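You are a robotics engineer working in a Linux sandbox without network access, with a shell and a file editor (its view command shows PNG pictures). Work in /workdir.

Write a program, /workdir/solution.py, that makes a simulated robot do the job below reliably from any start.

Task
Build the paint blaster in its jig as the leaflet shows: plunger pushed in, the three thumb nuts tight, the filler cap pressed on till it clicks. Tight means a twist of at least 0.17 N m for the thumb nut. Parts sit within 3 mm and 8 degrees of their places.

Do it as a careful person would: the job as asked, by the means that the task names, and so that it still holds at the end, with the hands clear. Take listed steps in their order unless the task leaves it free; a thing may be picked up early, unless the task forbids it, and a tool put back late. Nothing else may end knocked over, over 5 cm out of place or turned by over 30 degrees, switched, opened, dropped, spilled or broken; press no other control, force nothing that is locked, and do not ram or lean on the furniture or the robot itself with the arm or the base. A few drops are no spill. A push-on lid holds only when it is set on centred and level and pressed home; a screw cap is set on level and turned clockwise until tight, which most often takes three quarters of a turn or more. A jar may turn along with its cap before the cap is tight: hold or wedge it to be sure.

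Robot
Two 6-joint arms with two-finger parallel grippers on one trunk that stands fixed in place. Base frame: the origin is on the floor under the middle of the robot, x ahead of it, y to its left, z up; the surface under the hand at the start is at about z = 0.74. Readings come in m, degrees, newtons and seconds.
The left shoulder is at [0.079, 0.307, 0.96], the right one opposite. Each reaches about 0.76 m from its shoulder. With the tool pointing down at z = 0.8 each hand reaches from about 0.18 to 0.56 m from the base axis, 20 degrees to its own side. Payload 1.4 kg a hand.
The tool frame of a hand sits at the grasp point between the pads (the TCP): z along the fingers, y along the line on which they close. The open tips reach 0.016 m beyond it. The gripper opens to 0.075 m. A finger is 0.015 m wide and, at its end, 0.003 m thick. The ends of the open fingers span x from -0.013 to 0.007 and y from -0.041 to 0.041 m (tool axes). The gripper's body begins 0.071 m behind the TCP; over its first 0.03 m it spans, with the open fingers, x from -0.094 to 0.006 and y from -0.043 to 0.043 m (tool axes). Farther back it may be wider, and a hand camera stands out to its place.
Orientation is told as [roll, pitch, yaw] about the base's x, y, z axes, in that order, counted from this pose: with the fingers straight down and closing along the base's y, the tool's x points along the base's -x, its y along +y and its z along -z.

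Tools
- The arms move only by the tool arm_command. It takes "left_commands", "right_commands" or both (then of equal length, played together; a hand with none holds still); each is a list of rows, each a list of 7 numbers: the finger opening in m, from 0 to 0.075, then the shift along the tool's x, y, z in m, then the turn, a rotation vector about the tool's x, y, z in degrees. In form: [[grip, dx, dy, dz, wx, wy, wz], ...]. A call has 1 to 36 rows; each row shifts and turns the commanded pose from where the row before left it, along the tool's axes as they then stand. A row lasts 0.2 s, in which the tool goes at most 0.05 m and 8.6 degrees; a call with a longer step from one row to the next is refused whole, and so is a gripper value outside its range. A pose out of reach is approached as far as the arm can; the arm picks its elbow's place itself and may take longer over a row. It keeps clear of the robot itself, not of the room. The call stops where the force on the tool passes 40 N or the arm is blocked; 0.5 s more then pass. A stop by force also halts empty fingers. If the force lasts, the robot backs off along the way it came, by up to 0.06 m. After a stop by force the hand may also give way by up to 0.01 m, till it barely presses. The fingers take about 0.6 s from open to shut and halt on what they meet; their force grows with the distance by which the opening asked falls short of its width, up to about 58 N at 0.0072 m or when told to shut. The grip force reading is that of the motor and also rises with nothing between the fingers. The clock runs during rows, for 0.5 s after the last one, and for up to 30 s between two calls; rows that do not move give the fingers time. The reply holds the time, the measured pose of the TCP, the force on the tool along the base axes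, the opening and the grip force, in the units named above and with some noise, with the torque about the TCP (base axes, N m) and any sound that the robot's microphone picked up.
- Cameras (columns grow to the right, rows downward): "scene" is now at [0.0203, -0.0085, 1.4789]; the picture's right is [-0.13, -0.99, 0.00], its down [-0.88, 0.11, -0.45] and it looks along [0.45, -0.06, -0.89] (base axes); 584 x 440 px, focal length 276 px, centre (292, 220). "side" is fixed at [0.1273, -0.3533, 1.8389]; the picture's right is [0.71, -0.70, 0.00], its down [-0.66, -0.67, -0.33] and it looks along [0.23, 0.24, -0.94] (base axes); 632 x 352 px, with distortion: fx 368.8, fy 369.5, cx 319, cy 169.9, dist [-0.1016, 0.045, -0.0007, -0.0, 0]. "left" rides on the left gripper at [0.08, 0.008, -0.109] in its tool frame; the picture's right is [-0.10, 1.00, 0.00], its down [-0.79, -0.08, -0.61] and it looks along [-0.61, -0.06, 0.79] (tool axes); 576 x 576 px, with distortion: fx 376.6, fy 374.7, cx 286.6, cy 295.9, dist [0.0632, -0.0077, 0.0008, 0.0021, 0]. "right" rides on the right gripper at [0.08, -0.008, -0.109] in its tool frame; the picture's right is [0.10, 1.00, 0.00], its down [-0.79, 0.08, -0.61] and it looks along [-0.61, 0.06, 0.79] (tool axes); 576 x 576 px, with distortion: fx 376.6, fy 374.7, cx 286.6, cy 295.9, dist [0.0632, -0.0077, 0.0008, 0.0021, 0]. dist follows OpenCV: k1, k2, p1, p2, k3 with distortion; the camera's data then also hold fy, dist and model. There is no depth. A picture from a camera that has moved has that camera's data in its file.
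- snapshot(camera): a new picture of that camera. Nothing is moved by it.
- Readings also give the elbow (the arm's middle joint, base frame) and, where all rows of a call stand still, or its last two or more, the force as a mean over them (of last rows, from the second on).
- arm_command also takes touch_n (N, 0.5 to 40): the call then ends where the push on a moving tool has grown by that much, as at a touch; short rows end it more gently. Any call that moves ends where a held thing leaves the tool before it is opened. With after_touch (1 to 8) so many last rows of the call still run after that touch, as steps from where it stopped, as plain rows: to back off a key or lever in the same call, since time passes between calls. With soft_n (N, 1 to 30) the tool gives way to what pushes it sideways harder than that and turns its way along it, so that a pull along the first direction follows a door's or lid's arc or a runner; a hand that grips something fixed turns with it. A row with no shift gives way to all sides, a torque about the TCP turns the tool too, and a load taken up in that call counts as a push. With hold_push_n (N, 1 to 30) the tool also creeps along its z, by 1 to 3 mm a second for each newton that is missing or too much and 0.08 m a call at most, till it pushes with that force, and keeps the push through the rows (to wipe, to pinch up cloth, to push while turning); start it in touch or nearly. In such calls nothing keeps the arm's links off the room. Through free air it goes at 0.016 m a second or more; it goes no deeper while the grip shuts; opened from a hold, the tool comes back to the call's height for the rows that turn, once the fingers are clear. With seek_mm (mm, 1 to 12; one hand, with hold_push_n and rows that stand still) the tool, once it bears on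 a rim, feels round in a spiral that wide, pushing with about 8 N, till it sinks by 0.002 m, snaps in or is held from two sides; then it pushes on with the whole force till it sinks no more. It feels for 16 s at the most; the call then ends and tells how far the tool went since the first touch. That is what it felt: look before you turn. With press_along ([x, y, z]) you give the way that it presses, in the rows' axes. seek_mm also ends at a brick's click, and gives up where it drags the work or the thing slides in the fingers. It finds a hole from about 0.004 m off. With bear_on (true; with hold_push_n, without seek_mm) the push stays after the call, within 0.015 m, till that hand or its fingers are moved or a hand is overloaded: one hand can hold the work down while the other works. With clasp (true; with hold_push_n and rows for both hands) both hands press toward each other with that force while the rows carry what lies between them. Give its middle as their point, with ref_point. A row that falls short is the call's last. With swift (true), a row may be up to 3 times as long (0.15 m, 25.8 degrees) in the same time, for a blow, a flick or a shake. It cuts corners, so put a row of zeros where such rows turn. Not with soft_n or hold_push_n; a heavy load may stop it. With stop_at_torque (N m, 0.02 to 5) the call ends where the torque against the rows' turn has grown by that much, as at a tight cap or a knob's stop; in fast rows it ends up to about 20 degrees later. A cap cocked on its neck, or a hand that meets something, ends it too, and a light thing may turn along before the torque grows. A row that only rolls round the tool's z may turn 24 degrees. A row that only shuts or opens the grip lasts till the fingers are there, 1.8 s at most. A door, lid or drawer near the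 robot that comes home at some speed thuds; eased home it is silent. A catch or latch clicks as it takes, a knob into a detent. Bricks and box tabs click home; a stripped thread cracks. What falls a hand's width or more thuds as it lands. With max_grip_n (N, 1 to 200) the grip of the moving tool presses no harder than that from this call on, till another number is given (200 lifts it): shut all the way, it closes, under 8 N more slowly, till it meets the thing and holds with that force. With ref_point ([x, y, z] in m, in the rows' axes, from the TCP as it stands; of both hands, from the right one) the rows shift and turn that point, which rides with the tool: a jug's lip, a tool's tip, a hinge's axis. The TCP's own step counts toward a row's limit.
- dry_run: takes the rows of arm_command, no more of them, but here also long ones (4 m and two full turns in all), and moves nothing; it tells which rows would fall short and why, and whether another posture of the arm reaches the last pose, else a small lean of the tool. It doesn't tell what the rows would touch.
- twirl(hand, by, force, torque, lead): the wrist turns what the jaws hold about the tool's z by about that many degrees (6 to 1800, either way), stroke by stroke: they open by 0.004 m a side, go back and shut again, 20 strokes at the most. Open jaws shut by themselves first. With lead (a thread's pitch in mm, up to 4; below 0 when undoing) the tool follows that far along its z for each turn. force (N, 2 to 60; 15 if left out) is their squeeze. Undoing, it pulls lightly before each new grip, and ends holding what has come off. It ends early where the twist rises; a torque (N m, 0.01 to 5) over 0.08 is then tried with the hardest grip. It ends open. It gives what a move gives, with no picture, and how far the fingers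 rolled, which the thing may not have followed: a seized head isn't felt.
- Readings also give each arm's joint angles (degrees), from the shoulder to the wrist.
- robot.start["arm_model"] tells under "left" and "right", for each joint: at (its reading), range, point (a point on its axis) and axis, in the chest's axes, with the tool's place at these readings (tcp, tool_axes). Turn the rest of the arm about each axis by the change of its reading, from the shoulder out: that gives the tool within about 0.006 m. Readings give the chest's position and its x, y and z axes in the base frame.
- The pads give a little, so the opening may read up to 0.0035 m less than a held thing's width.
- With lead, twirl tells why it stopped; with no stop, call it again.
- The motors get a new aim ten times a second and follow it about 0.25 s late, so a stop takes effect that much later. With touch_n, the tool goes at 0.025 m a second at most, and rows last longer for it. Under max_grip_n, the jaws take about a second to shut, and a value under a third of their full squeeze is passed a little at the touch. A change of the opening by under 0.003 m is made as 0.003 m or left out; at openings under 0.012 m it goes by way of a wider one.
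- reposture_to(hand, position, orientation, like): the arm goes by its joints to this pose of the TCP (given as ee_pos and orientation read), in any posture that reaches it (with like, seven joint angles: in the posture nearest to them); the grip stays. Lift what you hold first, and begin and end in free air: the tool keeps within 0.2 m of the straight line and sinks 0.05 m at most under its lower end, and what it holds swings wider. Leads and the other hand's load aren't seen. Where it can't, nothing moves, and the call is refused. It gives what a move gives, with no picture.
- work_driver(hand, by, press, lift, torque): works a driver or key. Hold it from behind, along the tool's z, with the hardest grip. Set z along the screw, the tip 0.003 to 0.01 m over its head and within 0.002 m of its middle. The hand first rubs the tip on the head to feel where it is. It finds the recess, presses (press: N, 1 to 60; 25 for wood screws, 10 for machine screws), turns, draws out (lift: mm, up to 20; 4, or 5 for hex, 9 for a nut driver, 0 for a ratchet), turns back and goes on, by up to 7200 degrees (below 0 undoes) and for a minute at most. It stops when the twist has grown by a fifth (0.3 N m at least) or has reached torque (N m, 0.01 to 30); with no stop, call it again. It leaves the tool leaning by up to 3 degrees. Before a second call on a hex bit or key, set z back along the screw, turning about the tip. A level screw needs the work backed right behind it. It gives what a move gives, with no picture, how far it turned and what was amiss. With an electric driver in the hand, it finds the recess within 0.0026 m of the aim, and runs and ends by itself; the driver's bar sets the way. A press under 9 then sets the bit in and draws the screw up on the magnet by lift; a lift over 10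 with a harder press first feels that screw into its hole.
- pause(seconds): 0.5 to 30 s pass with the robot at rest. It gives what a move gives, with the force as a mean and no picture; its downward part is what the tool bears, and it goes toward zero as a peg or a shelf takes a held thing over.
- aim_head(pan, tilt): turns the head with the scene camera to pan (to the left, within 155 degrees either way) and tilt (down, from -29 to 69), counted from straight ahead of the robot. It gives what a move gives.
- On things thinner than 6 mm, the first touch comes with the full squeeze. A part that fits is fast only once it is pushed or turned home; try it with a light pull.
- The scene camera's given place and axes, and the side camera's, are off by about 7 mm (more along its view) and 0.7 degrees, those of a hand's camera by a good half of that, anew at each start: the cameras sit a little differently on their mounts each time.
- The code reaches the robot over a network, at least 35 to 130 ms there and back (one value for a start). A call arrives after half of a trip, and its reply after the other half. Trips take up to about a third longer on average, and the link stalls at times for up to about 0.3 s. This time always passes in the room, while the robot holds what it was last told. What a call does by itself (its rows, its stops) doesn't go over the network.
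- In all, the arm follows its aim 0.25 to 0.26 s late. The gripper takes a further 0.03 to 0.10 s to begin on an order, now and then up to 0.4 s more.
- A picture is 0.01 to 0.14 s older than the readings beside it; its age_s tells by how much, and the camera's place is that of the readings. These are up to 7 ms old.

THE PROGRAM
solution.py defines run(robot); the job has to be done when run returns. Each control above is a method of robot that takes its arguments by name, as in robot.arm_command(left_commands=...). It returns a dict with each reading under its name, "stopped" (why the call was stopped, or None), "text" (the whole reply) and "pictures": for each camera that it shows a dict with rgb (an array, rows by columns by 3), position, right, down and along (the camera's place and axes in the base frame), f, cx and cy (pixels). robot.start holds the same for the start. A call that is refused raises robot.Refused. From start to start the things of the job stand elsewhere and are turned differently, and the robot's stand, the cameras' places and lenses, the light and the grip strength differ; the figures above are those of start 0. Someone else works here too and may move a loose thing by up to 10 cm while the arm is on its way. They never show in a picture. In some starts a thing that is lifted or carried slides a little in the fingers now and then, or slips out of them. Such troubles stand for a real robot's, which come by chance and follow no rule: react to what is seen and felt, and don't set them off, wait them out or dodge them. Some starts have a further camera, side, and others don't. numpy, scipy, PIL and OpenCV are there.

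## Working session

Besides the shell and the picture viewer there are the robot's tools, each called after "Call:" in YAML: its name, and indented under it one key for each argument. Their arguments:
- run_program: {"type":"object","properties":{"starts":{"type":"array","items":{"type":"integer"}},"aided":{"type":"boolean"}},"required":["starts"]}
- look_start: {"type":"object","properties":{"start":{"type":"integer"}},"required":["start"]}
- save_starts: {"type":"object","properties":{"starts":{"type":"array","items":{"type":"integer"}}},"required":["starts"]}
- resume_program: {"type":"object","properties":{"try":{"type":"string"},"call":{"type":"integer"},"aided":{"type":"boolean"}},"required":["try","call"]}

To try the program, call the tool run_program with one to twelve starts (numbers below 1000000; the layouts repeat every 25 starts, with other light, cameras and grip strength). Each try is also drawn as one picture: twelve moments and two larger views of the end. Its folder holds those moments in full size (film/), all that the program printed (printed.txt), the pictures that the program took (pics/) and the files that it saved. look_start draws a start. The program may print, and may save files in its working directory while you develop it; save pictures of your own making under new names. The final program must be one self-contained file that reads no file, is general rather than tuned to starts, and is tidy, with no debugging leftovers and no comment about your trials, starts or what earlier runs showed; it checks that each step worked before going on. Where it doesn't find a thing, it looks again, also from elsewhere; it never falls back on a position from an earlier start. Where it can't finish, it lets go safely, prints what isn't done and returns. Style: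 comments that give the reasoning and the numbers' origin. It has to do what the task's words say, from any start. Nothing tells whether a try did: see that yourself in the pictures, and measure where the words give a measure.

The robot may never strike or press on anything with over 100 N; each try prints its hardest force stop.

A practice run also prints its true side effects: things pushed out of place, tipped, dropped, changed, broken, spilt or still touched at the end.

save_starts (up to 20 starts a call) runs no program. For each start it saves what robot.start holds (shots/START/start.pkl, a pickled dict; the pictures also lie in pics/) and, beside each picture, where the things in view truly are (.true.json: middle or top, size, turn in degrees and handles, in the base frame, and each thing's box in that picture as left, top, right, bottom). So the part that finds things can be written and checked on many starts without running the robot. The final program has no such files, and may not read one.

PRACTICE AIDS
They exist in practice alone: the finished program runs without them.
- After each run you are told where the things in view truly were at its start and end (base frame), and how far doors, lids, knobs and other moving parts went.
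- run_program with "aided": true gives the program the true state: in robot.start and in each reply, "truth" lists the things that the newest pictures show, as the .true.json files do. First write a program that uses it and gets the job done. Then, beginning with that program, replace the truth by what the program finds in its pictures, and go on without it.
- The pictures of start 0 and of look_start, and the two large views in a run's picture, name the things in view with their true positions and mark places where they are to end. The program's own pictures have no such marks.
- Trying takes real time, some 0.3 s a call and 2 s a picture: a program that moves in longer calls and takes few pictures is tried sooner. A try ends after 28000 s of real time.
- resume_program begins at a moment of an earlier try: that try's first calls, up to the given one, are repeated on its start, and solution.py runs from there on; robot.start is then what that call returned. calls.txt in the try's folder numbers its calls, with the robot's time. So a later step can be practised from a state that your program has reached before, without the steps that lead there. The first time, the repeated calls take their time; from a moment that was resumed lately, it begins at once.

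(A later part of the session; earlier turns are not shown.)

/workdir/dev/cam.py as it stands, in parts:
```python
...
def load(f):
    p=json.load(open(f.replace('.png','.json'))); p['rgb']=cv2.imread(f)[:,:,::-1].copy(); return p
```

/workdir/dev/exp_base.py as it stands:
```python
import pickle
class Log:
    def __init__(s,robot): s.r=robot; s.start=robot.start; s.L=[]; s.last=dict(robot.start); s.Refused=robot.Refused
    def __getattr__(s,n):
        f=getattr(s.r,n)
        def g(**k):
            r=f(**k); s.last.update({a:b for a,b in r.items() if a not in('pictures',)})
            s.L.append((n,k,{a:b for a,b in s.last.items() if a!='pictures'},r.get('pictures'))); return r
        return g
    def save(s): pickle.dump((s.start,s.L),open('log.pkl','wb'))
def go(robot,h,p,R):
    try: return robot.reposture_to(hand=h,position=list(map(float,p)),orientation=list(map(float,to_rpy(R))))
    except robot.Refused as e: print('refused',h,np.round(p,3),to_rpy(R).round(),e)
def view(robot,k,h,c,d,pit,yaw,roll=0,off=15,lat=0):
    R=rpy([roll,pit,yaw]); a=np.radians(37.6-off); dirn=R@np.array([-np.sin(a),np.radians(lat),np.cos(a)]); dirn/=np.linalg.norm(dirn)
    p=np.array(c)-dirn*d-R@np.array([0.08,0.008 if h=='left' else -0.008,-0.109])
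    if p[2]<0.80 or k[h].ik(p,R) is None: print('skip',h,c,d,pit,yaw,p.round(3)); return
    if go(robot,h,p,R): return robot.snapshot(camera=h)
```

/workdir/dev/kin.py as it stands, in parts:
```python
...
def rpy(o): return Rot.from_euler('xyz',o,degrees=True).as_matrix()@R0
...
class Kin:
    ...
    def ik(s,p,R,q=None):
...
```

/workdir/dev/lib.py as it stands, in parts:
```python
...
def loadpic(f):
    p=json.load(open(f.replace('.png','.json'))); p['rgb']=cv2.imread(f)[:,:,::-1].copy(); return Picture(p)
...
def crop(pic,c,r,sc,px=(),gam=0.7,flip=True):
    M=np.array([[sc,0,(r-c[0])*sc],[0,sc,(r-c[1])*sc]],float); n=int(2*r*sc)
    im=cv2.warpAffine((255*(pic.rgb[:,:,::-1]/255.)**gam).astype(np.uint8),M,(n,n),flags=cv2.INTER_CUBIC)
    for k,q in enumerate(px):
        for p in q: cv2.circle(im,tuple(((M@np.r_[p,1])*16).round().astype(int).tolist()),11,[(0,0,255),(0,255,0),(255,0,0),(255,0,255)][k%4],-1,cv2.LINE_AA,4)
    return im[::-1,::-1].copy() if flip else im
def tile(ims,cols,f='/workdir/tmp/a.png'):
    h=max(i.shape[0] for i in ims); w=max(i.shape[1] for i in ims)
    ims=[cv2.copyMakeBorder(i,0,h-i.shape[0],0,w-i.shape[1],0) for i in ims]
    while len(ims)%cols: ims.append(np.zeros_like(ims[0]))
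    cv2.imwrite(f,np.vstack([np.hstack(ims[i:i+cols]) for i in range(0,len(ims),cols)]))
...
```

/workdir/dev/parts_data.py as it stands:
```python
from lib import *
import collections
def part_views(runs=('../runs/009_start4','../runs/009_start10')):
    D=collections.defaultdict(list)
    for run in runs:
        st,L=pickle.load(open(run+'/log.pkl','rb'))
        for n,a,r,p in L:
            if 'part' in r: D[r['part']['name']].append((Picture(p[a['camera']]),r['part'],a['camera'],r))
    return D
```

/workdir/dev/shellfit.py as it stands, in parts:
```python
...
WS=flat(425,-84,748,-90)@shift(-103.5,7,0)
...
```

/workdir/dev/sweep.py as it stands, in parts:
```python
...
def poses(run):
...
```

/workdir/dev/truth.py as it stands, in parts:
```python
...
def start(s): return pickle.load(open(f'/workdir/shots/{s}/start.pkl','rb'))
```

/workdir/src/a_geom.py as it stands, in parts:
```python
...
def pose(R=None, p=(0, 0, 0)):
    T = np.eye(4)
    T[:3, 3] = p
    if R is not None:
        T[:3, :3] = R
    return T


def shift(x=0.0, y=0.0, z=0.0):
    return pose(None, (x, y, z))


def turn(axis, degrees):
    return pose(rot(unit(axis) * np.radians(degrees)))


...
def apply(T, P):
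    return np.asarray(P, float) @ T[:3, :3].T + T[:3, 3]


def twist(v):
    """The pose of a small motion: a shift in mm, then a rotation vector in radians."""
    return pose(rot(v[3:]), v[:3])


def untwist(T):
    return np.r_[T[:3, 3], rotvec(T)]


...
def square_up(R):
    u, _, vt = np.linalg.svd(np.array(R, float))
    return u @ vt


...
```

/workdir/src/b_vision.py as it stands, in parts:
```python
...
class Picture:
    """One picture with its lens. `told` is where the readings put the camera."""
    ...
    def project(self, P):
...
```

View /workdir/tmp/a.png

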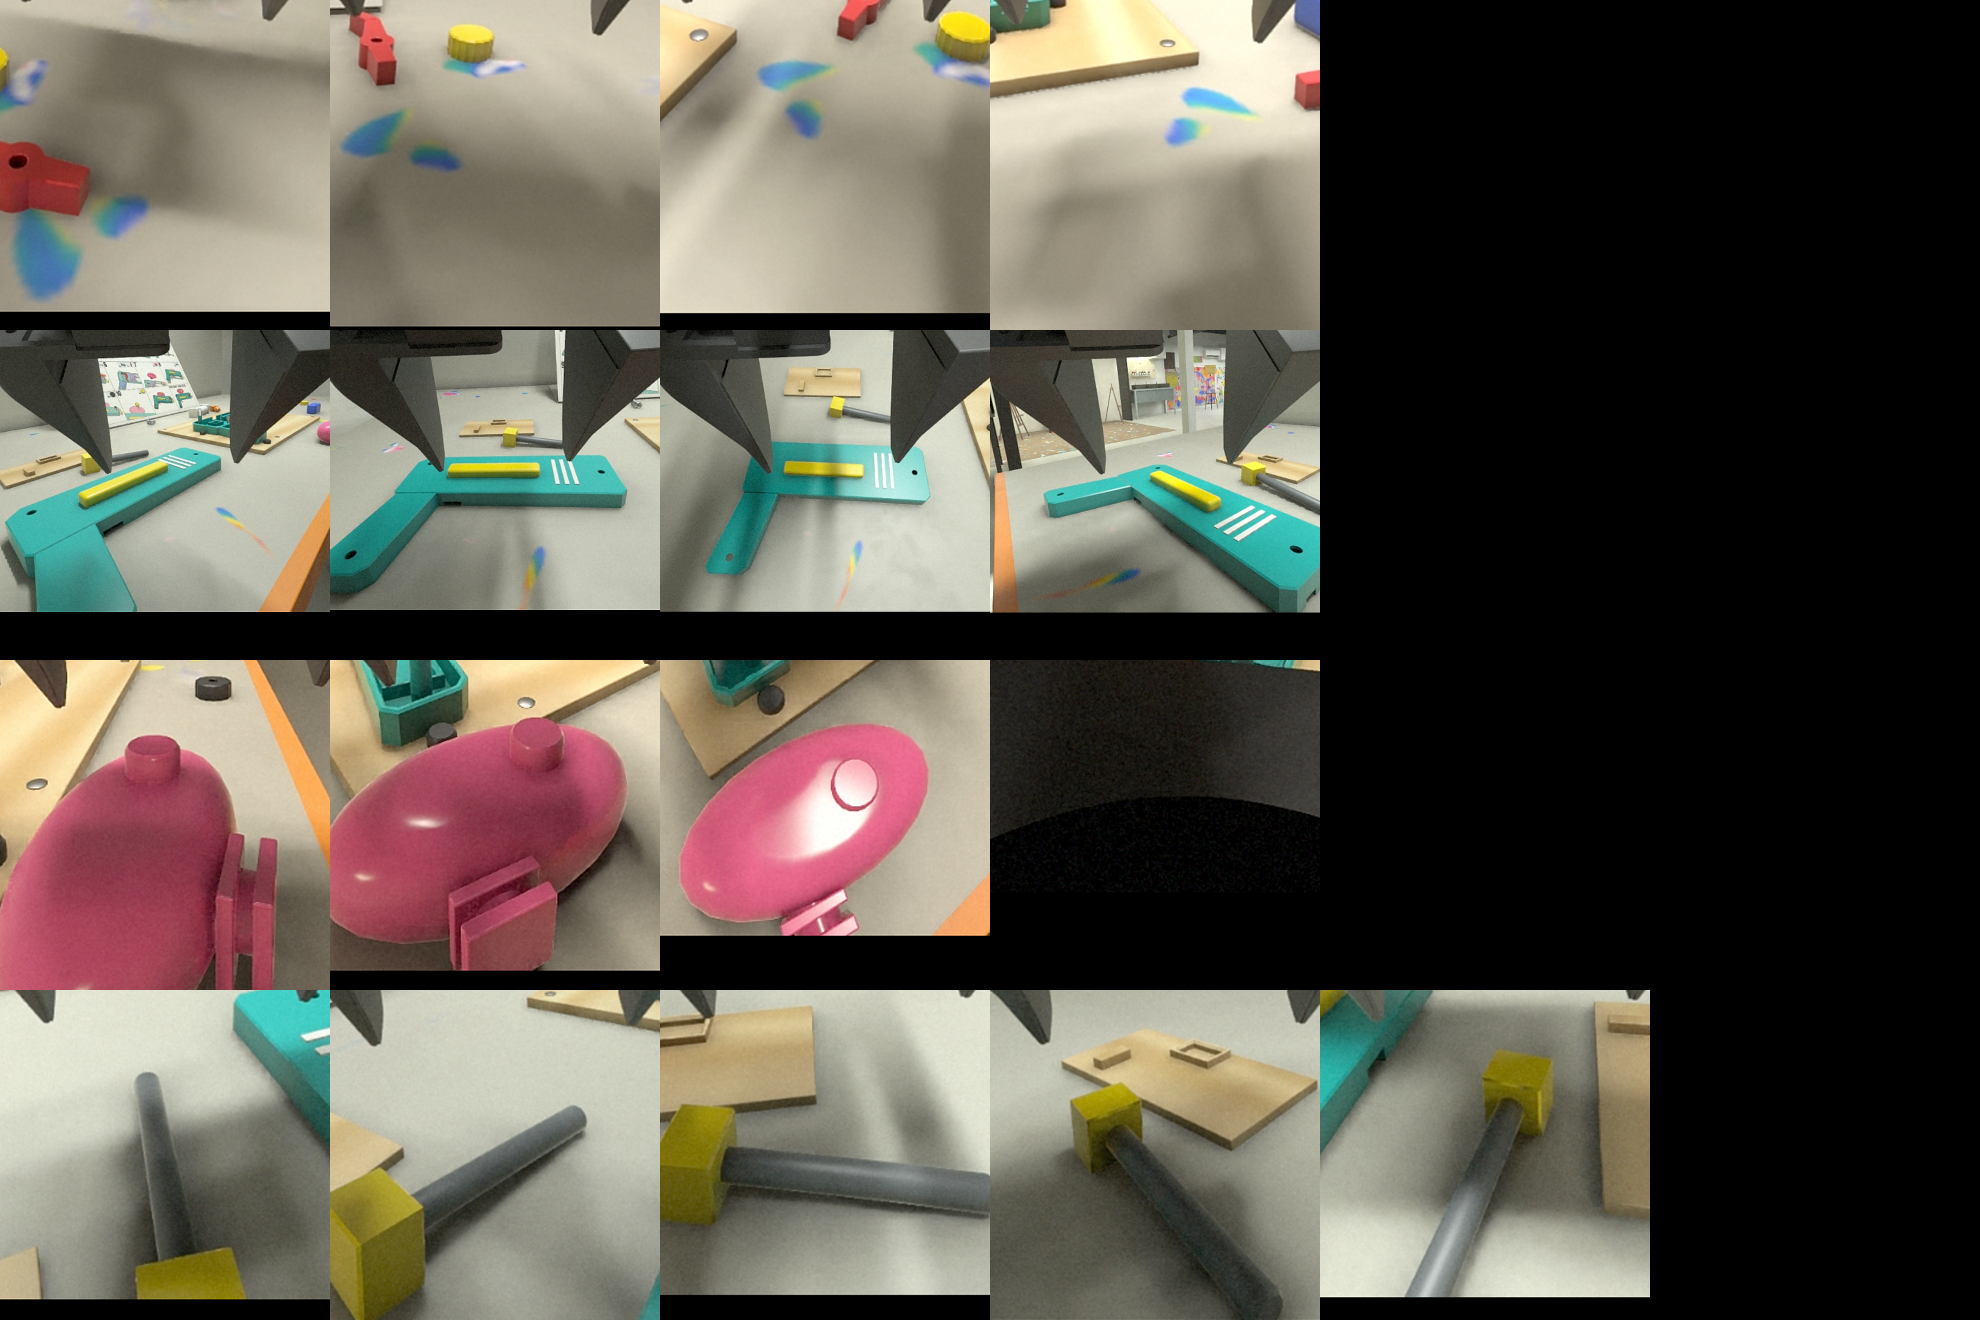

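```bash
cd /workdir/dev; cat > err2.py <<'E'
from lib import *
from shellfit2 import WS
from kin import Kin
from scipy.optimize import least_squares
def data():
    out=[]
    fs,prm,Ts=pickle.load(open('../tmp/shell4.pkl','rb')); pics=[loadpic(f) for f in fs]
    st,L=pickle.load(open('../runs/007_start0/log.pkl','rb'))
    rs=[r for n,a,r,p in L if n=='snapshot' and a['camera']=='right']
    out.append(('007',st,[('right',r,p.told,WS@inv(T),1) for r,p,T in zip(rs,pics,Ts)][:16]))
    for run in ('008_start1','008_start10'):
        st,o=pickle.load(open(f'../runs/{run}/poses.pkl','rb')); out.append((run,st,[x for x in o if x[4]>0.3]))
    return out
if __name__=='__main__':
  for name,st,o in data():
    h=o[0][0]; k=Kin(st['arm_model'][h])
    Q=np.radians([np.array(r[h+'_joint angles'])[[0,1,3,4,5,6]] for _,r,*_ in o])
    def fk(q): p,R=k.fk(q); return pose(R,p*1000)
    A=[pose(Rotation.from_euler('xyz',r[h+'_orientation'],degrees=True).as_matrix()@np.diag([-1,1,-1]),np.array(r[h+'_ee_pos'])*1000) for _,r,*_ in o]
    print(name,h,len(o),'fk vs reading',np.abs([untwist(inv(a)@fk(q)) for a,q in zip(A,Q)]).max(0)*[1,1,1,57,57,57])
    M=np.mean([inv(a)@x[2] for a,x in zip(A,o)],0); M[:3,:3]=square_up(M[:3,:3]); print(M.round(4).tolist())
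    def pred(x,j):
        return shift(*x[12:15])@turn(X,x[21])@turn(Y,x[22])@A[j]@inv(fk(Q[j]))@fk(Q[j]+np.radians(x[:6]))@twist(np.r_[x[15:18],np.radians(x[18:21])])@M@twist(np.r_[x[6:9],np.radians(x[9:12])])
    for lab,sd in (('joints',[3]*6+[4]*3+[.4]*3+[1e-3]*3+[1e-3]*6+[1e-3]*2),('j+shift',[3]*6+[4]*3+[.4]*3+[20]*3+[1e-3]*6+[1e-3]*2),('j+tool',[3]*6+[4]*3+[.4]*3+[1e-3]*3+[10]*3+[3]*3+[1e-3]*2),('tool',[1e-3]*6+[4]*3+[.4]*3+[2]*3+[10]*3+[3]*3+[1e-3]*2),('all',[3]*6+[4]*3+[.4]*3+[10]*3+[10]*3+[3]*3+[1]*2)):
        def res(x): return np.r_[np.ravel([untwist(inv(o[j][3]@inv(M))@pred(x,j)@inv(M))*[1,1,1,250,250,250] for j in range(len(o))]),x/sd]
        f=least_squares(res,np.zeros(23),x_scale=sd,loss='soft_l1',f_scale=1.5); r=f.fun[:-23].reshape(-1,6)
        print(lab,'mad',np.median(np.abs(r),0)/[1,1,1,4.36,4.36,4.36]*1.48,'cost',round(f.cost),'\n  dq',f.x[:6],'mount',f.x[6:12],'shift',f.x[12:15],'tool',f.x[15:21],f.x[21:])
E
python3 err2.py
```

```text
007 right 16 fk vs reading [0.74 0.42 0.65 0.11 0.11 0.1 ]
[[0.0969, -0.7873, -0.6089, 80.396], [0.9953, 0.0758, 0.0603, -7.7038], [-0.0013, -0.6119, 0.7909, -109.3289], [0.0, 0.0, 0.0, 1.0]]
joints mad [1.25 1.42 1.66 0.21 0.16 0.22] cost 176 
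  dq [-0.12 -2.64  2.67 -2.34 -0.26  2.96] mount [ 0.79 -6.27  1.   -0.38 -0.1  -0.04] shift [-0. -0.  0.] tool [ 0.  0.  0.  0. -0.  0.] [ 0. -0.]
j+shift mad [0.77 0.75 0.81 0.16 0.1  0.21] cost 136 
  dq [ 0.56  0.03  0.13 -2.58 -0.24  3.62] mount [ 0.53 -2.57 -3.88 -0.35 -0.14 -0.05] shift [-5.42 -9.23  3.17] tool [ 0.  0. -0.  0. -0.  0.] [-0. -0.]
j+tool mad [1.23 1.46 1.68 0.2  0.16 0.22] cost 174 
  dq [-0.12 -2.69  2.58 -2.2  -0.27  1.53] mount [ 0.23 -0.79  0.22  0.01 -0.01  0.02] shift [-0. -0.  0.] tool [ 3.15  1.21  4.24  0.08 -0.41  1.44] [ 0. -0.]
tool mad [0.92 0.67 1.79 1.05 2.18 0.22] cost 321 
  dq [ 0. -0. -0. -0. -0.  0.] mount [ 0.42  0.   -0.66 -0.03  0.    0.05] shift [0.38 0.05 0.02] tool [ 2.73  2.47 -3.33 -1.51 -1.53  3.07] [ 0. -0.]
all mad [0.68 0.81 0.74 0.15 0.11 0.22] cost 134 
  dq [ 0.58  0.57  0.02 -2.51 -0.3   1.88] mount [ 0.22 -0.14 -0.61 -0.   -0.01  0.02] shift [ 1.8  -6.32  2.72] tool [ 3.19  1.16 -2.45  0.11 -0.39  1.78] [ 0.19 -0.43]
008_start1 right 40 fk vs reading [0.52 0.66 0.71 0.13 0.12 0.1 ]
[[0.0956, -0.7866, -0.61, 79.9368], [0.9954, 0.0756, 0.0584, -7.5236], [0.0002, -0.6128, 0.7903, -109.3045], [0.0, 0.0, 0.0, 1.0]]
joints mad [0.85 0.93 0.54 0.14 0.18 0.22] cost 56 
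  dq [-0.59  0.57  0.04  1.09 -0.4  -2.19] mount [ 4.74  0.73 -3.56  0.14  0.04 -0.12] shift [ 0.  0. -0.] tool [ 0.  0. -0.  0.  0. -0.] [-0.  0.]
j+shift mad [0.6  0.87 0.46 0.11 0.17 0.22] cost 44 
  dq [-0.17 -0.17  1.35  0.53 -0.45 -1.79] mount [ 3.83 -2.42 -5.74  0.12 -0.   -0.13] shift [8.6  0.93 0.47] tool [ 0.  0. -0.  0.  0. -0.] [-0. -0.]
j+tool mad [0.85 0.94 0.51 0.13 0.18 0.21] cost 55 
  dq [-0.67  0.52  0.12  0.92 -0.15 -1.03] mount [ 0.65 -0.03 -0.59  0.01  0.03 -0.02] shift [ 0.  0. -0.] tool [ 2.87  3.88 -2.85 -0.08  0.37 -1.32] [-0.  0.]
tool mad [0.79 0.89 0.41 0.13 0.16 0.22] cost 62 
  dq [-0.  0.  0.  0. -0. -0.] mount [ 0.03 -0.8  -1.19  0.05  0.01 -0.03] shift [ 5.48 -1.49 -2.93] tool [ 9.88 -0.84 -3.08  0.59  1.74 -1.71] [-0.  0.]
all mad [0.6  0.86 0.49 0.11 0.17 0.18] cost 41 
  dq [-0.28 -0.36  1.53 -0.08 -0.53 -0.93] mount [ 0.36 -0.54 -0.88  0.02  0.02 -0.01] shift [ 8.39 -7.58 -0.27] tool [ 6.79  1.55 -2.37 -0.09  0.54 -1.04] [-0.59  0.01]
008_start10 left 40 fk vs reading [0.63 0.44 0.44 0.1  0.13 0.11]
[[-0.0968, -0.7874, -0.6088, 80.3652], [0.9953, -0.0775, -0.0581, 7.9171], [-0.0014, -0.6115, 0.7912, -109.8356], [0.0, 0.0, 0.0, 1.0]]
joints mad [0.64 0.83 0.36 0.14 0.21 0.16] cost 50 
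  dq [-2.03  0.21  0.78  0.26 -3.48  0.73] mount [ 3.14  5.17  4.58  0.05  0.01 -0.08] shift [ 0.  0. -0.] tool [-0.  0.  0.  0.  0. -0.] [0. 0.]
j+shift mad [0.7  0.71 0.38 0.1  0.18 0.17] cost 40 
  dq [-1.32  0.52  1.8  -1.03 -3.67  1.41] mount [ 3.13  0.77  2.12 -0.11  0.12 -0.01] shift [9.02 3.45 6.64] tool [-0.  0.  0. -0. -0. -0.] [ 0. -0.]
j+tool mad [0.66 0.82 0.34 0.14 0.2  0.17] cost 48 
  dq [-1.97  0.1   0.92  0.23 -3.41  0.36] mount [ 0.38  0.69  0.65 -0.01  0.01 -0.01] shift [ 0.  0. -0.] tool [-6.6   1.86  0.59  0.1   0.11 -0.49] [0. 0.]
tool mad [1.09 1.06 0.44 0.31 0.24 0.2 ] cost 103 
  dq [-0.  0.  0.  0. -0.  0.] mount [-0.1  -0.19 -0.4   0.05 -0.01 -0.06] shift [ 7.54  8.48 -4.49] tool [ 2.44 -0.44 -1.42  2.14  2.97 -2.79] [-0.  0.]
all mad [0.63 0.7  0.46 0.08 0.18 0.16] cost 37 
  dq [-1.33  0.04  1.87 -1.15 -4.43  0.59] mount [ 0.71  0.19  0.44 -0.    0.03 -0.01] shift [10.06 14.63  2.61] tool [-3.04  4.33  1.44 -0.23  0.04 -0.89] [ 0.77 -0.13]
```

```bash
cd /workdir; cat > /tmp/run.py <<'E'
def run(robot):
    import time
    robot=Log(robot)
    k={h:Kin(robot.start['arm_model'][h]) for h in ('left','right')}
    for q in k.values(): q.lim=q.lim+np.radians([6,-6])
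    T={}
    for t in robot.start['truth']: T.setdefault(t['name'],[]).append(t)
    go(robot,'left',[0.25,0.45,0.95],rpy([0,0,0])); go(robot,'right',[0.25,-0.45,0.95],rpy([0,0,0]))
    r=robot.snapshot(camera='scene')
    for t in r['truth']: T[t['name']]=[t]
    for n in ['blaster trigger','pump cylinder','blaster trigger']:
        t=T[n][0]; c=np.array(t['centre']); h='left' if c[1]>0 else 'right'
        go(robot,h,[min(c[0],0.42),c[1],0.90],rpy([0,0,0]))
        az=np.degrees(np.arctan2(c[1]-(0.3 if h=='left' else -0.3),c[0]-0.06))
        for yaw,pit,off,d in ((-100,-10,20,0.135),(-50,-40,22,0.135),(0,-30,24,0.135),(0,15,22,0.15),(50,-40,22,0.135),(100,-10,20,0.135)):
            R=rpy([0,pit,yaw+az]); a=np.radians(37.6-off); dirn=R@np.array([-np.sin(a),0,np.cos(a)])
            for dd in np.arange(d,0.3,0.01):
                p=c-dirn*dd-R@np.array([0.08,0.008 if h=='left' else -0.008,-0.109])
                if p[2]>0.805 and k[h].ik(p,R) is not None:
                    if go(robot,h,p+[0,0,0.05],R): 
                        v=R.T@[0,0,-0.025]; robot.arm_command(**{h+'_commands':[[0.075,*v,0,0,0]]*2+[[0.075,0,0,0,0,0,0]]}); r=robot.snapshot(camera=h)
                        for u in r['truth']:
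                            if u['name']==n: t=u; c=np.array(t['centre']); T[n]=[t]
                        robot.L[-1][2]['part']=t
                        robot.arm_command(**{h+'_commands':[[0.075,*(-v),0,0,0]]*2})
                    break
        go(robot,h,[0.25,0.45 if h=='left' else -0.45,0.95],rpy([0,0,0]))
    for g,dist,dz,yaws in ((0.075,0.19,0.025,(-130,-90,-45,0,45,90)),(0.02,0.19,0.025,(-90,0,90)),(0.075,0.34,0.09,(-90,0,90))):
      for yawl in yaws:
        if yawl==yaws[0]: go(robot,'right',[0.3,-0.25,0.95],rpy([0,-70,75]))
        go(robot,'left',[0.38,0.10,0.90],rpy([0,0,yawl])); robot.arm_command(left_commands=[[g,0,0,0,0,0,0]]*4)
        R=rpy([0,-65 if dist<0.3 else -75,75]); a=np.radians(37.6-(20 if dist<0.3 else 12)); dirn=R@np.array([-np.sin(a),0,np.cos(a)])
        R=rpy([0,-110,75]);dirn=R@np.array([-np.sin(a),0,np.cos(a)])
        p=np.array([0.38,0.10,0.90+dz])-dirn*dist-R@np.array([0.08,-0.008,-0.109])
        if yawl==yaws[0]: print(p,go(robot,'right',p,R) is None)
        robot.snapshot(camera='right'); robot.L[-1][2]['part']={'name':'gripper'}
    robot.save()
E
cat dev/kin.py dev/exp_base.py /tmp/run.py > solution.py
cd dev; cat > t.py <<'E'
from lib import *
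ims=[]
for run in ('008_start1','008_start10'):
    st,L=pickle.load(open(f'../runs/{run}/log.pkl','rb'))
    sn=[(a['camera'],r,Picture(p[a['camera']])) for n,a,r,p in L if n=='snapshot'][-6:]
    for h,r,p in (sn[0],sn[3],sn[5]):
        ims.append((255*(p.rgb[::-1,::-1,::-1]/255.)**0.55).astype(np.uint8)); print(r[h+'_gripper_width'])
tile(ims,3)
E
python3 t.py
```

```text
0.0601
0.0148
0.0749
0.0602
0.015
0.0749
```

View /workdir/tmp/a.png

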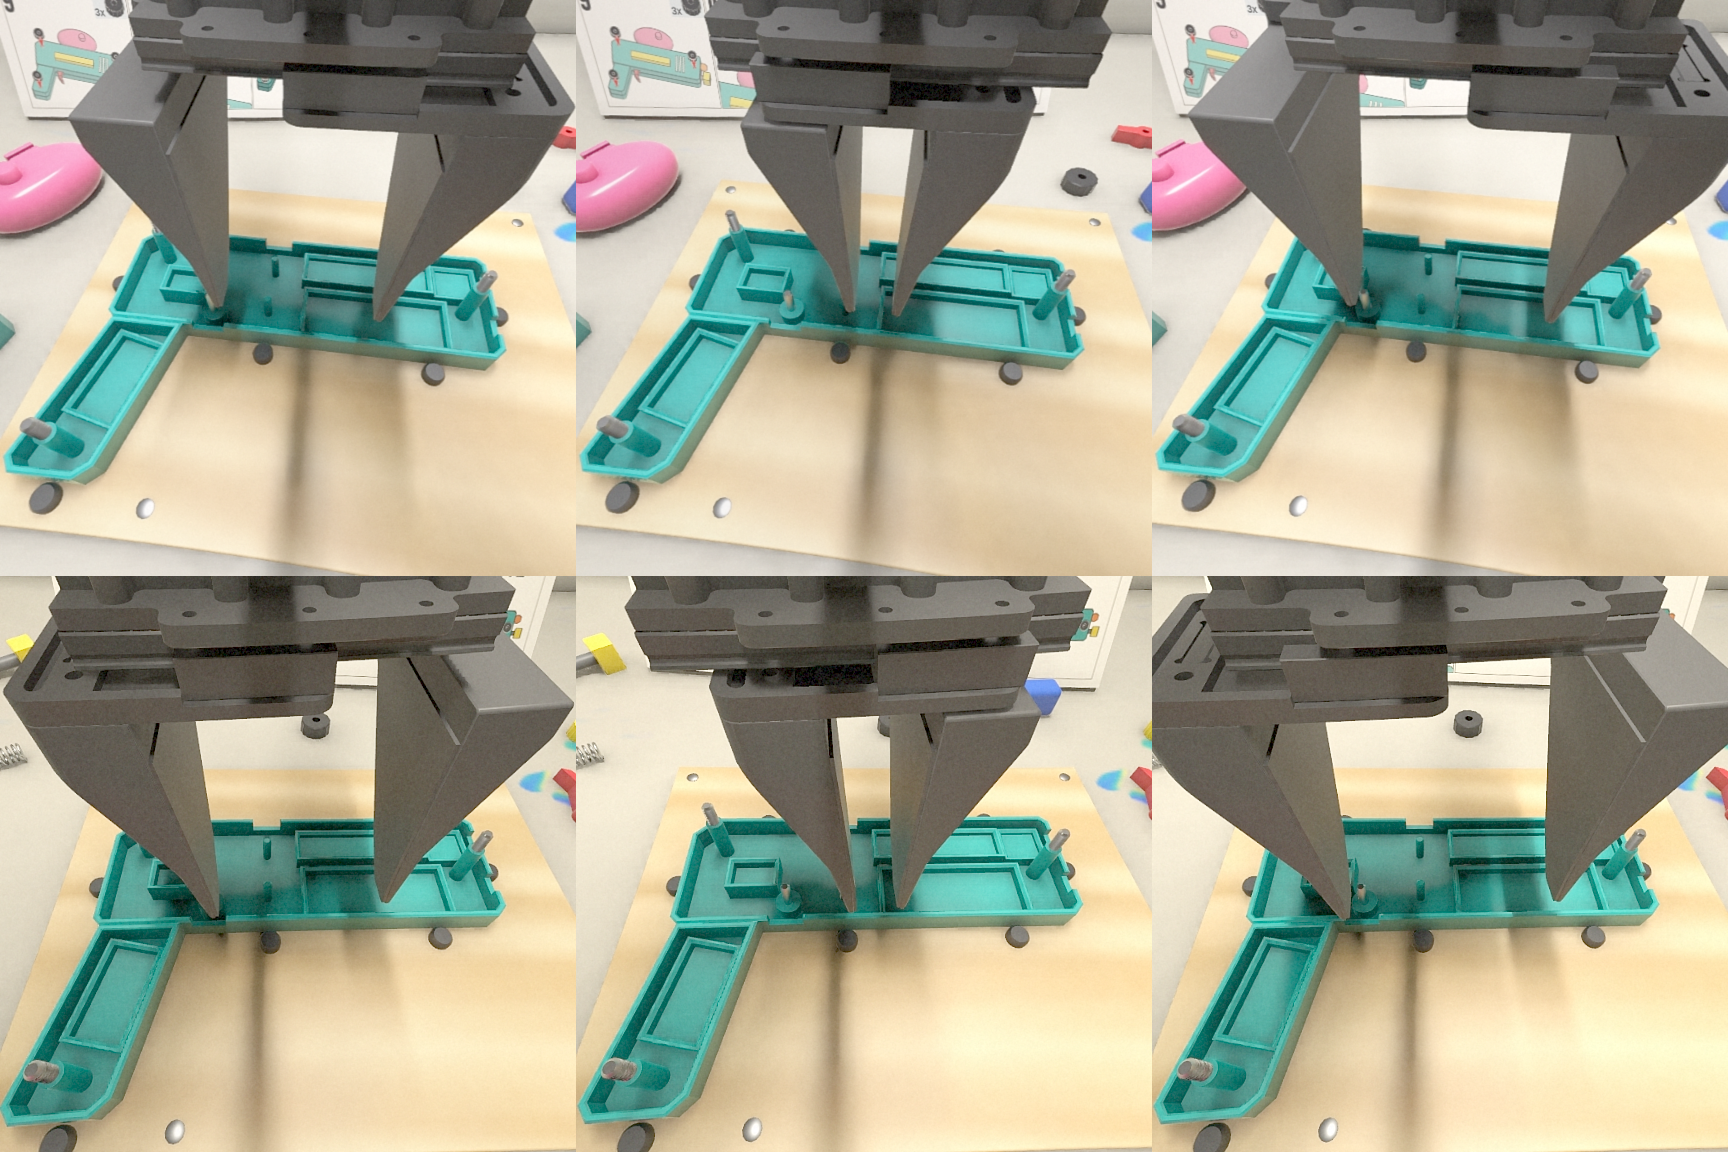

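Call:
run_program:
  starts: [10]
  aided: true

```text
start 10: the program ran to its end; ended at 105 s after 115 calls; force stops 0; side effects: none; picture: runs/010_start10/film.png
truly, at the start (base frame, m): pump cylinder middle [0.359, -0.241, 0.754], turned 5.0 degrees; blaster plunger middle [0.63, 0.321, 0.749], turned -54.0 degrees; valve block middle [0.479, -0.32, 0.753], turned 117.0 degrees; blaster barrel middle [0.265, -0.211, 0.748], turned -44.0 degrees; nozzle middle [0.268, -0.311, 0.749], turned -77.0 degrees; blaster trigger middle [0.477, -0.151, 0.746], turned 85.0 degrees; trigger spring middle [0.525, 0.269, 0.746], turned -58.0 degrees; air chamber middle [0.597, -0.088, 0.753], turned -178.0 degrees; blaster tank middle [0.243, 0.176, 0.761], turned -101.0 degrees; blaster cover middle [0.278, 0.37, 0.754], turned -88.0 degrees; filler cap middle [0.56, -0.193, 0.746], turned -83.0 degrees; thumb nut middle [0.571, 0.038, 0.745], turned 138.0 degrees; thumb nut middle [0.222, -0.018, 0.745], turned 160.0 degrees; thumb nut middle [0.282, -0.402, 0.745], turned 129.0 degrees; studded blaster shell middle [0.375, 0.066, 0.771], turned -90.0 degrees; plunger rest middle [0.5, 0.415, 0.745], turned -90.0 degrees
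truly, at the end (base frame, m): pump cylinder middle [0.359, -0.241, 0.754], turned 5.0 degrees; blaster plunger middle [0.63, 0.321, 0.749], turned -54.0 degrees; valve block middle [0.479, -0.32, 0.753], turned 117.0 degrees; blaster barrel middle [0.265, -0.211, 0.748], turned -44.0 degrees; nozzle middle [0.268, -0.311, 0.749], turned -77.0 degrees; blaster trigger middle [0.415, -0.163, 0.746], turned 82.0 degrees; trigger spring middle [0.525, 0.269, 0.746], turned -58.0 degrees; air chamber middle [0.597, -0.088, 0.753], turned -178.0 degrees; blaster tank middle [0.243, 0.176, 0.761], turned -101.0 degrees; blaster cover middle [0.278, 0.37, 0.754], turned -88.0 degrees; filler cap middle [0.56, -0.193, 0.746], turned -83.0 degrees; thumb nut middle [0.571, 0.038, 0.745], turned 138.0 degrees; thumb nut middle [0.222, -0.018, 0.745], turned 160.0 degrees; thumb nut middle [0.282, -0.402, 0.745], turned 129.0 degrees; studded blaster shell middle [0.375, 0.066, 0.771], turned -90.0 degrees; blaster leaflet middle [0.732, 0.041, 0.873], turned -93.0 degrees
refused right [0.353 0.029 0.922] [-180.  -70. -105.] it found no way there; nothing moved
[0.35273948 0.02917199 0.92152802] True
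refused right [0.353 0.029 0.922] [-180.  -70. -105.] it found no way there; nothing moved
[0.35273948 0.02917199 0.92152802] True
refused right [ 0.33  -0.055  0.86 ] [-180.  -70. -105.] it found no way there; nothing moved
[ 0.33013151 -0.05520212  0.85953489] True
```

```bash
ls /workdir/runs
```

```text
002_start1
004_start0
005_start0
006_start0
007_start0
008_start1
008_start10
009_start10
009_start4
010_start10
```

```bash
cd /workdir/dev; cat > t.py <<'E'
from parts_data import *
D=part_views(('../runs/010_start10',))
for n,v in D.items(): print(n,len(v))
ims=[]
for n in ['blaster trigger','pump cylinder']:
    for pic,t,h,_ in D[n]:
        c=pic.project(apply(inv(pic.told),[np.array(t['centre'])*1000]))[0]
        rr=120
        ims.append(crop(pic,c,rr,360/2/rr))
tile(ims,5)
E
python3 t.py
```

```text
blaster trigger 10
pump cylinder 6
gripper 12
```

View /workdir/tmp/a.png

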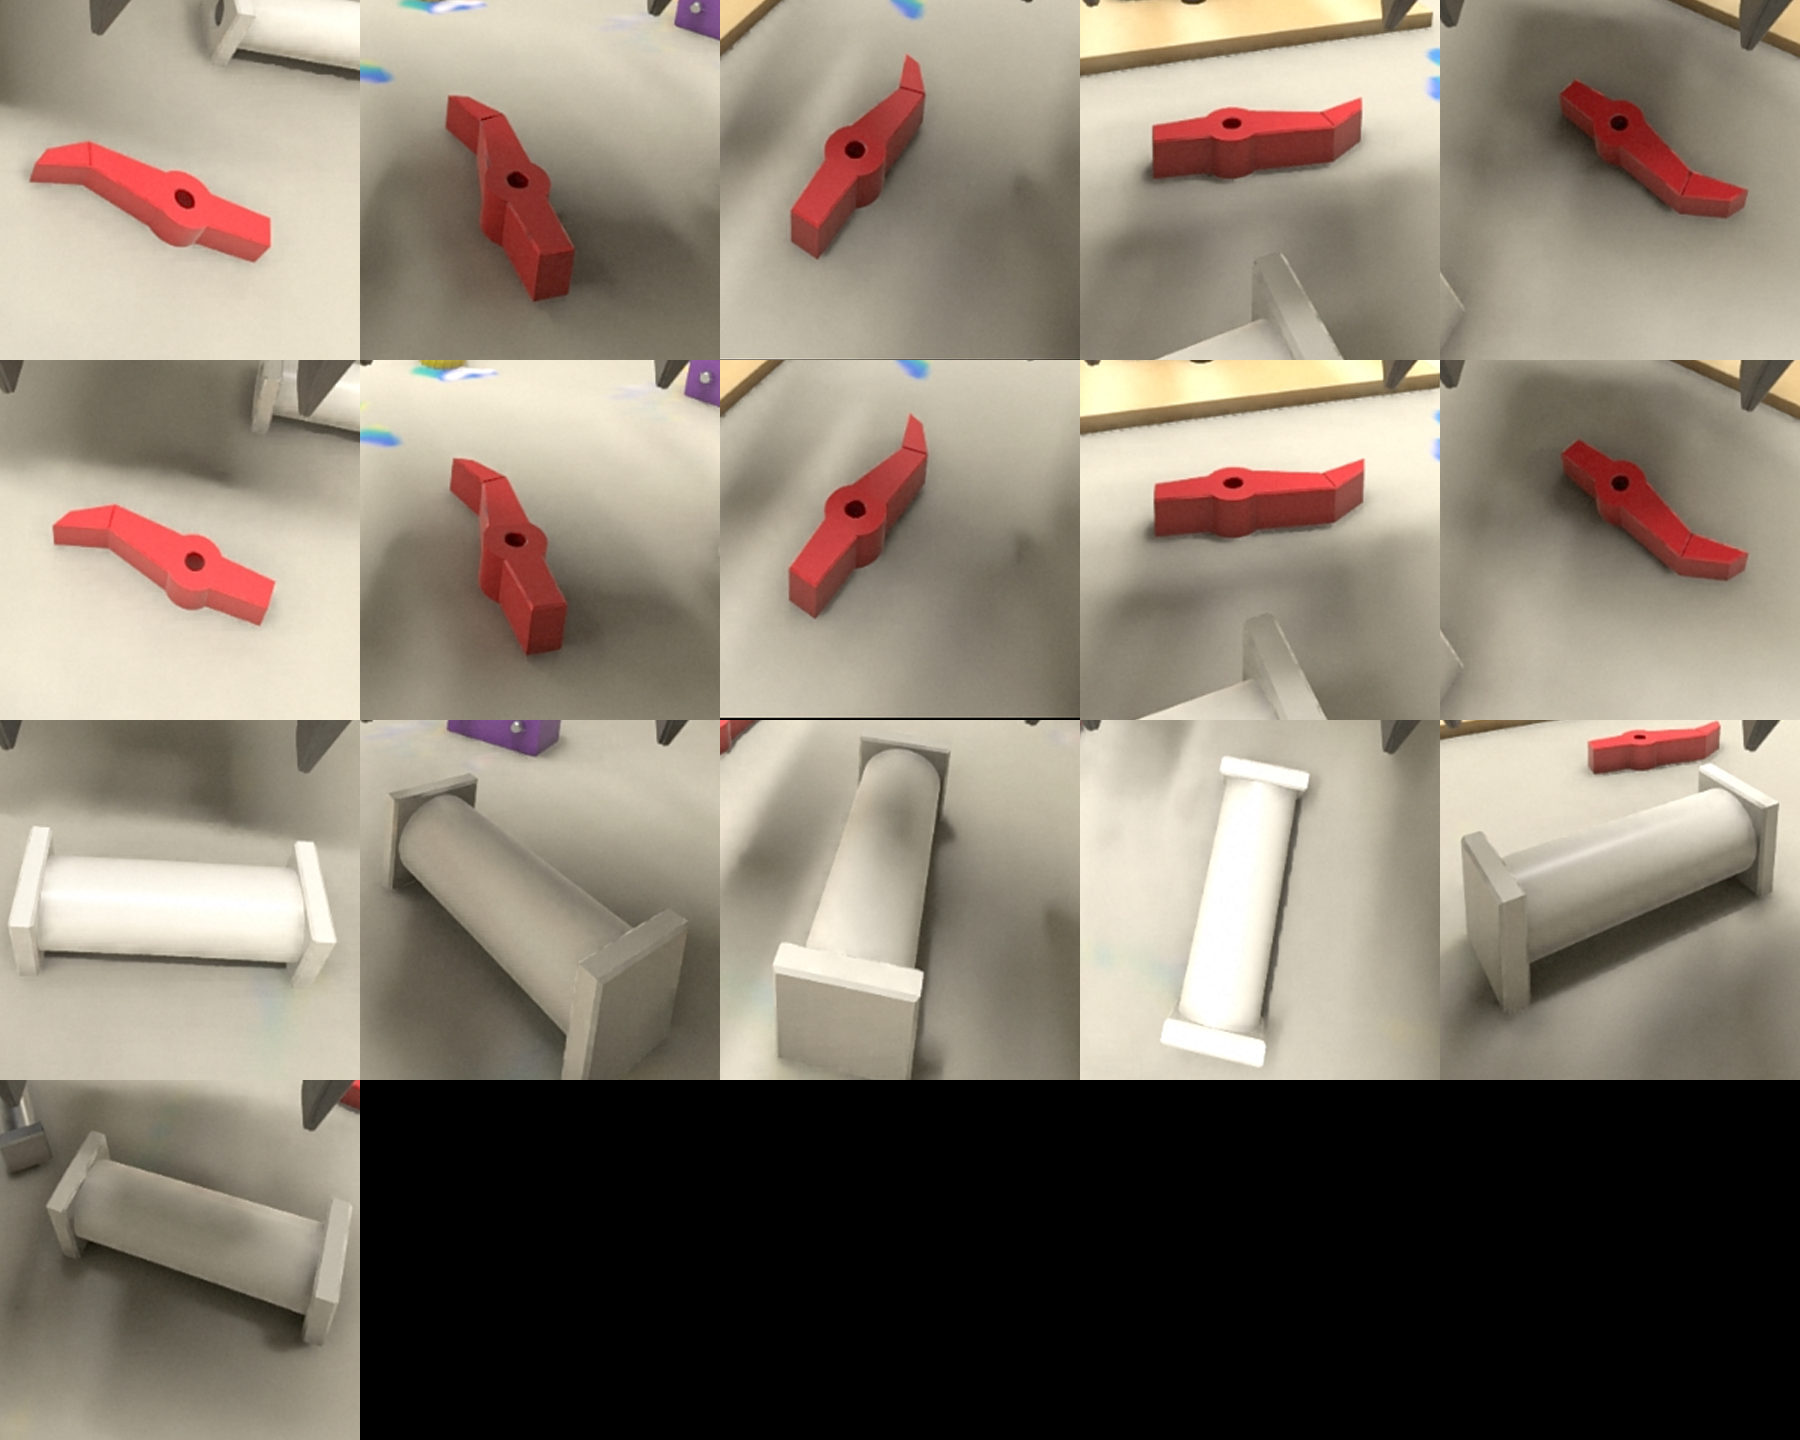

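```bash
cd /workdir/dev; cat > t.py <<'E'
from parts_data import *
D=part_views()
ims=[]
for n,rr in [('trigger spring',60),('thumb nut',60),('filler cap',60),('nozzle',85),('valve block',100),('air chamber',90),('blaster barrel',120)]:
    for pic,t,h,_ in D[n][:4]:
        c=pic.project(apply(inv(pic.told),[np.array(t['centre'])*1000]))[0]
        ims.append(crop(pic,c,rr,280/2/rr))
tile(ims[:16]+ims[16:],7)
E
python3 t.py
```

```text
(no output)
```

View /workdir/tmp/a.png

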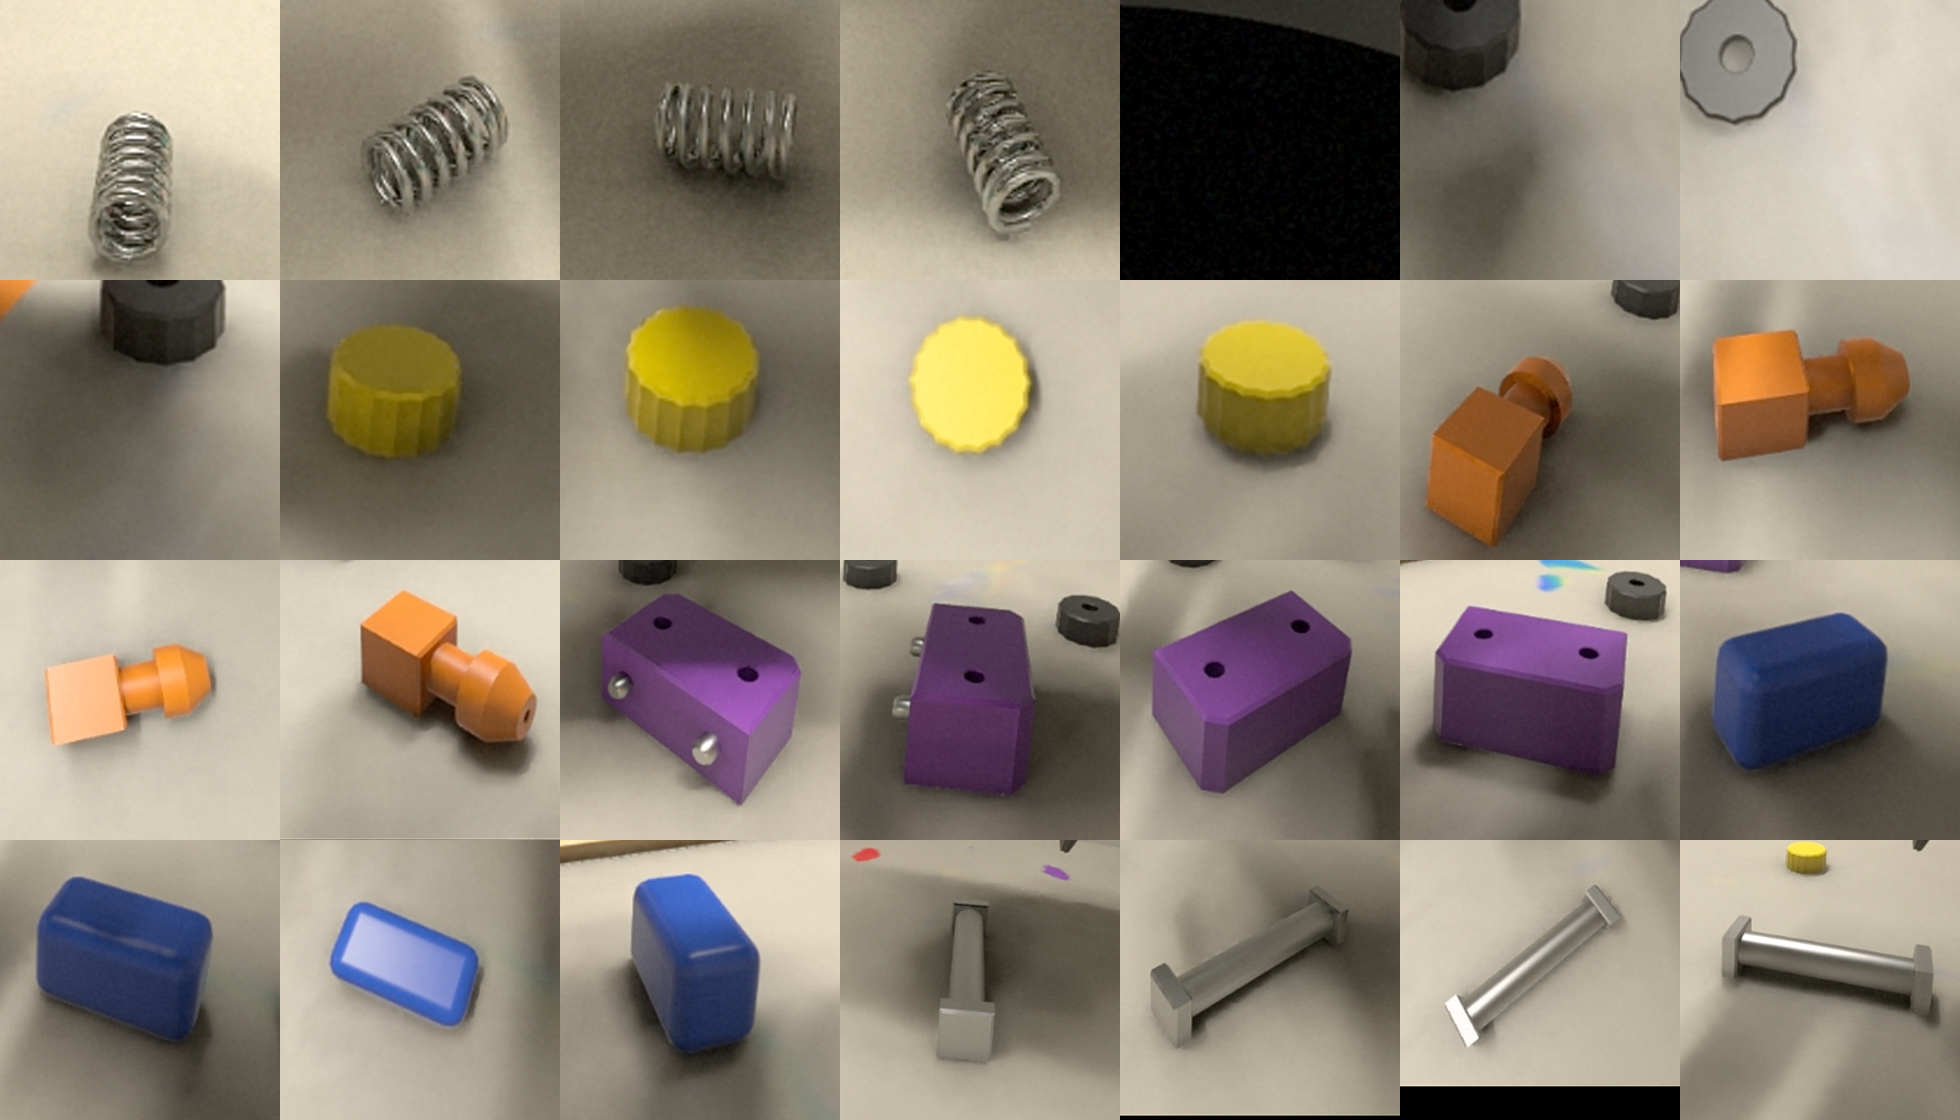

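```bash
cd /workdir; cat > /tmp/run.py <<'E'
def run(robot):
    robot=Log(robot)
    go(robot,'left',[0.25,0.45,0.95],rpy([0,0,0])); go(robot,'right',[0.25,-0.45,0.95],rpy([0,0,0]))
    for g,dist,dz,yaws in ((0.075,0.25,0.035,(-110,-60,-15,30,75,100)),(0.02,0.25,0.035,(-105,-15,75)),(0.075,0.42,0.11,(-105,-15,75))):
      for yawl in yaws:
        if yawl==yaws[0]: go(robot,'right',[0.3,-0.25,0.95],rpy([0,-70,75]))
        go(robot,'left',[0.38,0.14,0.86],rpy([0,0,yawl])); robot.arm_command(left_commands=[[g,0,0,0,0,0,0]]*4)
        a=np.radians(37.6-22)
        R=rpy([0,-68,75]);dirn=R@np.array([-np.sin(a),0,np.cos(a)])
        p=np.array([0.38,0.14,0.86+dz])-dirn*dist-R@np.array([0.08,-0.008,-0.109])
        if yawl==yaws[0]: print(p,go(robot,'right',p,R) is None)
        robot.snapshot(camera='right'); robot.L[-1][2]['part']={'name':'gripper'}
    robot.save()
E
cat dev/kin.py dev/exp_base.py /tmp/run.py > solution.py
```

```text
(no output)
```

Call:
run_program:
  starts: [4]
  aided: true

```text
start 4: the program ran to its end; ended at 47 s after 44 calls; force stops 0; side effects: none; picture: runs/011_start4/film.png
truly, at the start (base frame, m): pump cylinder middle [0.614, -0.063, 0.754], turned -79.0 degrees; blaster plunger middle [0.481, 0.301, 0.749], turned 79.0 degrees; valve block middle [0.484, -0.266, 0.753], turned 46.0 degrees; blaster barrel middle [0.34, -0.438, 0.748], turned 106.0 degrees; nozzle middle [0.61, -0.141, 0.749], turned 152.0 degrees; blaster trigger middle [0.68, -0.371, 0.746], turned 30.0 degrees; trigger spring middle [0.644, 0.098, 0.746], turned -178.0 degrees; air chamber middle [0.366, -0.233, 0.753], turned -2.0 degrees; blaster tank middle [0.259, 0.01, 0.761], turned -119.0 degrees; blaster cover middle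 [0.348, 0.344, 0.754], turned -91.0 degrees; filler cap middle [0.428, -0.382, 0.746], turned 77.0 degrees; thumb nut middle [0.558, -0.229, 0.745], turned -12.0 degrees; thumb nut middle [0.495, -0.344, 0.745], turned -152.0 degrees; thumb nut middle [0.584, -0.297, 0.745], turned 35.0 degrees; studded blaster shell middle [0.425, 0.016, 0.771], turned -90.0 degrees
truly, at the end (base frame, m): pump cylinder middle [0.614, -0.063, 0.754], turned -79.0 degrees; blaster plunger middle [0.481, 0.301, 0.749], turned 79.0 degrees; valve block middle [0.484, -0.266, 0.753], turned 46.0 degrees; blaster barrel middle [0.34, -0.438, 0.748], turned 106.0 degrees; nozzle middle [0.61, -0.141, 0.749], turned 152.0 degrees; blaster trigger middle [0.68, -0.371, 0.746], turned 30.0 degrees; trigger spring middle [0.644, 0.098, 0.746], turned -178.0 degrees; air chamber middle [0.366, -0.233, 0.753], turned -2.0 degrees; blaster tank middle [0.259, 0.01, 0.761], turned -119.0 degrees; blaster cover middle [0.348, 0.344, 0.754], turned -91.0 degrees; filler cap middle [0.428, -0.382, 0.746], turned 77.0 degrees; thumb nut middle [0.558, -0.229, 0.745], turned -12.0 degrees; thumb nut middle [0.495, -0.344, 0.745], turned -152.0 degrees; thumb nut middle [0.584, -0.297, 0.745], turned 35.0 degrees; studded blaster shell middle [0.425, 0.016, 0.771], turned -90.0 degrees; plunger rest middle [0.55, 0.365, 0.745], turned -90.0 degrees
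[0.34188454 0.0286608  0.95620982] False
refused left [0.38 0.14 0.86] [  0.   0. 100.] it found no way there; nothing moved
[0.34188454 0.0286608  0.95620982] False
[ 0.29815951 -0.13452323  1.05015954] False
```

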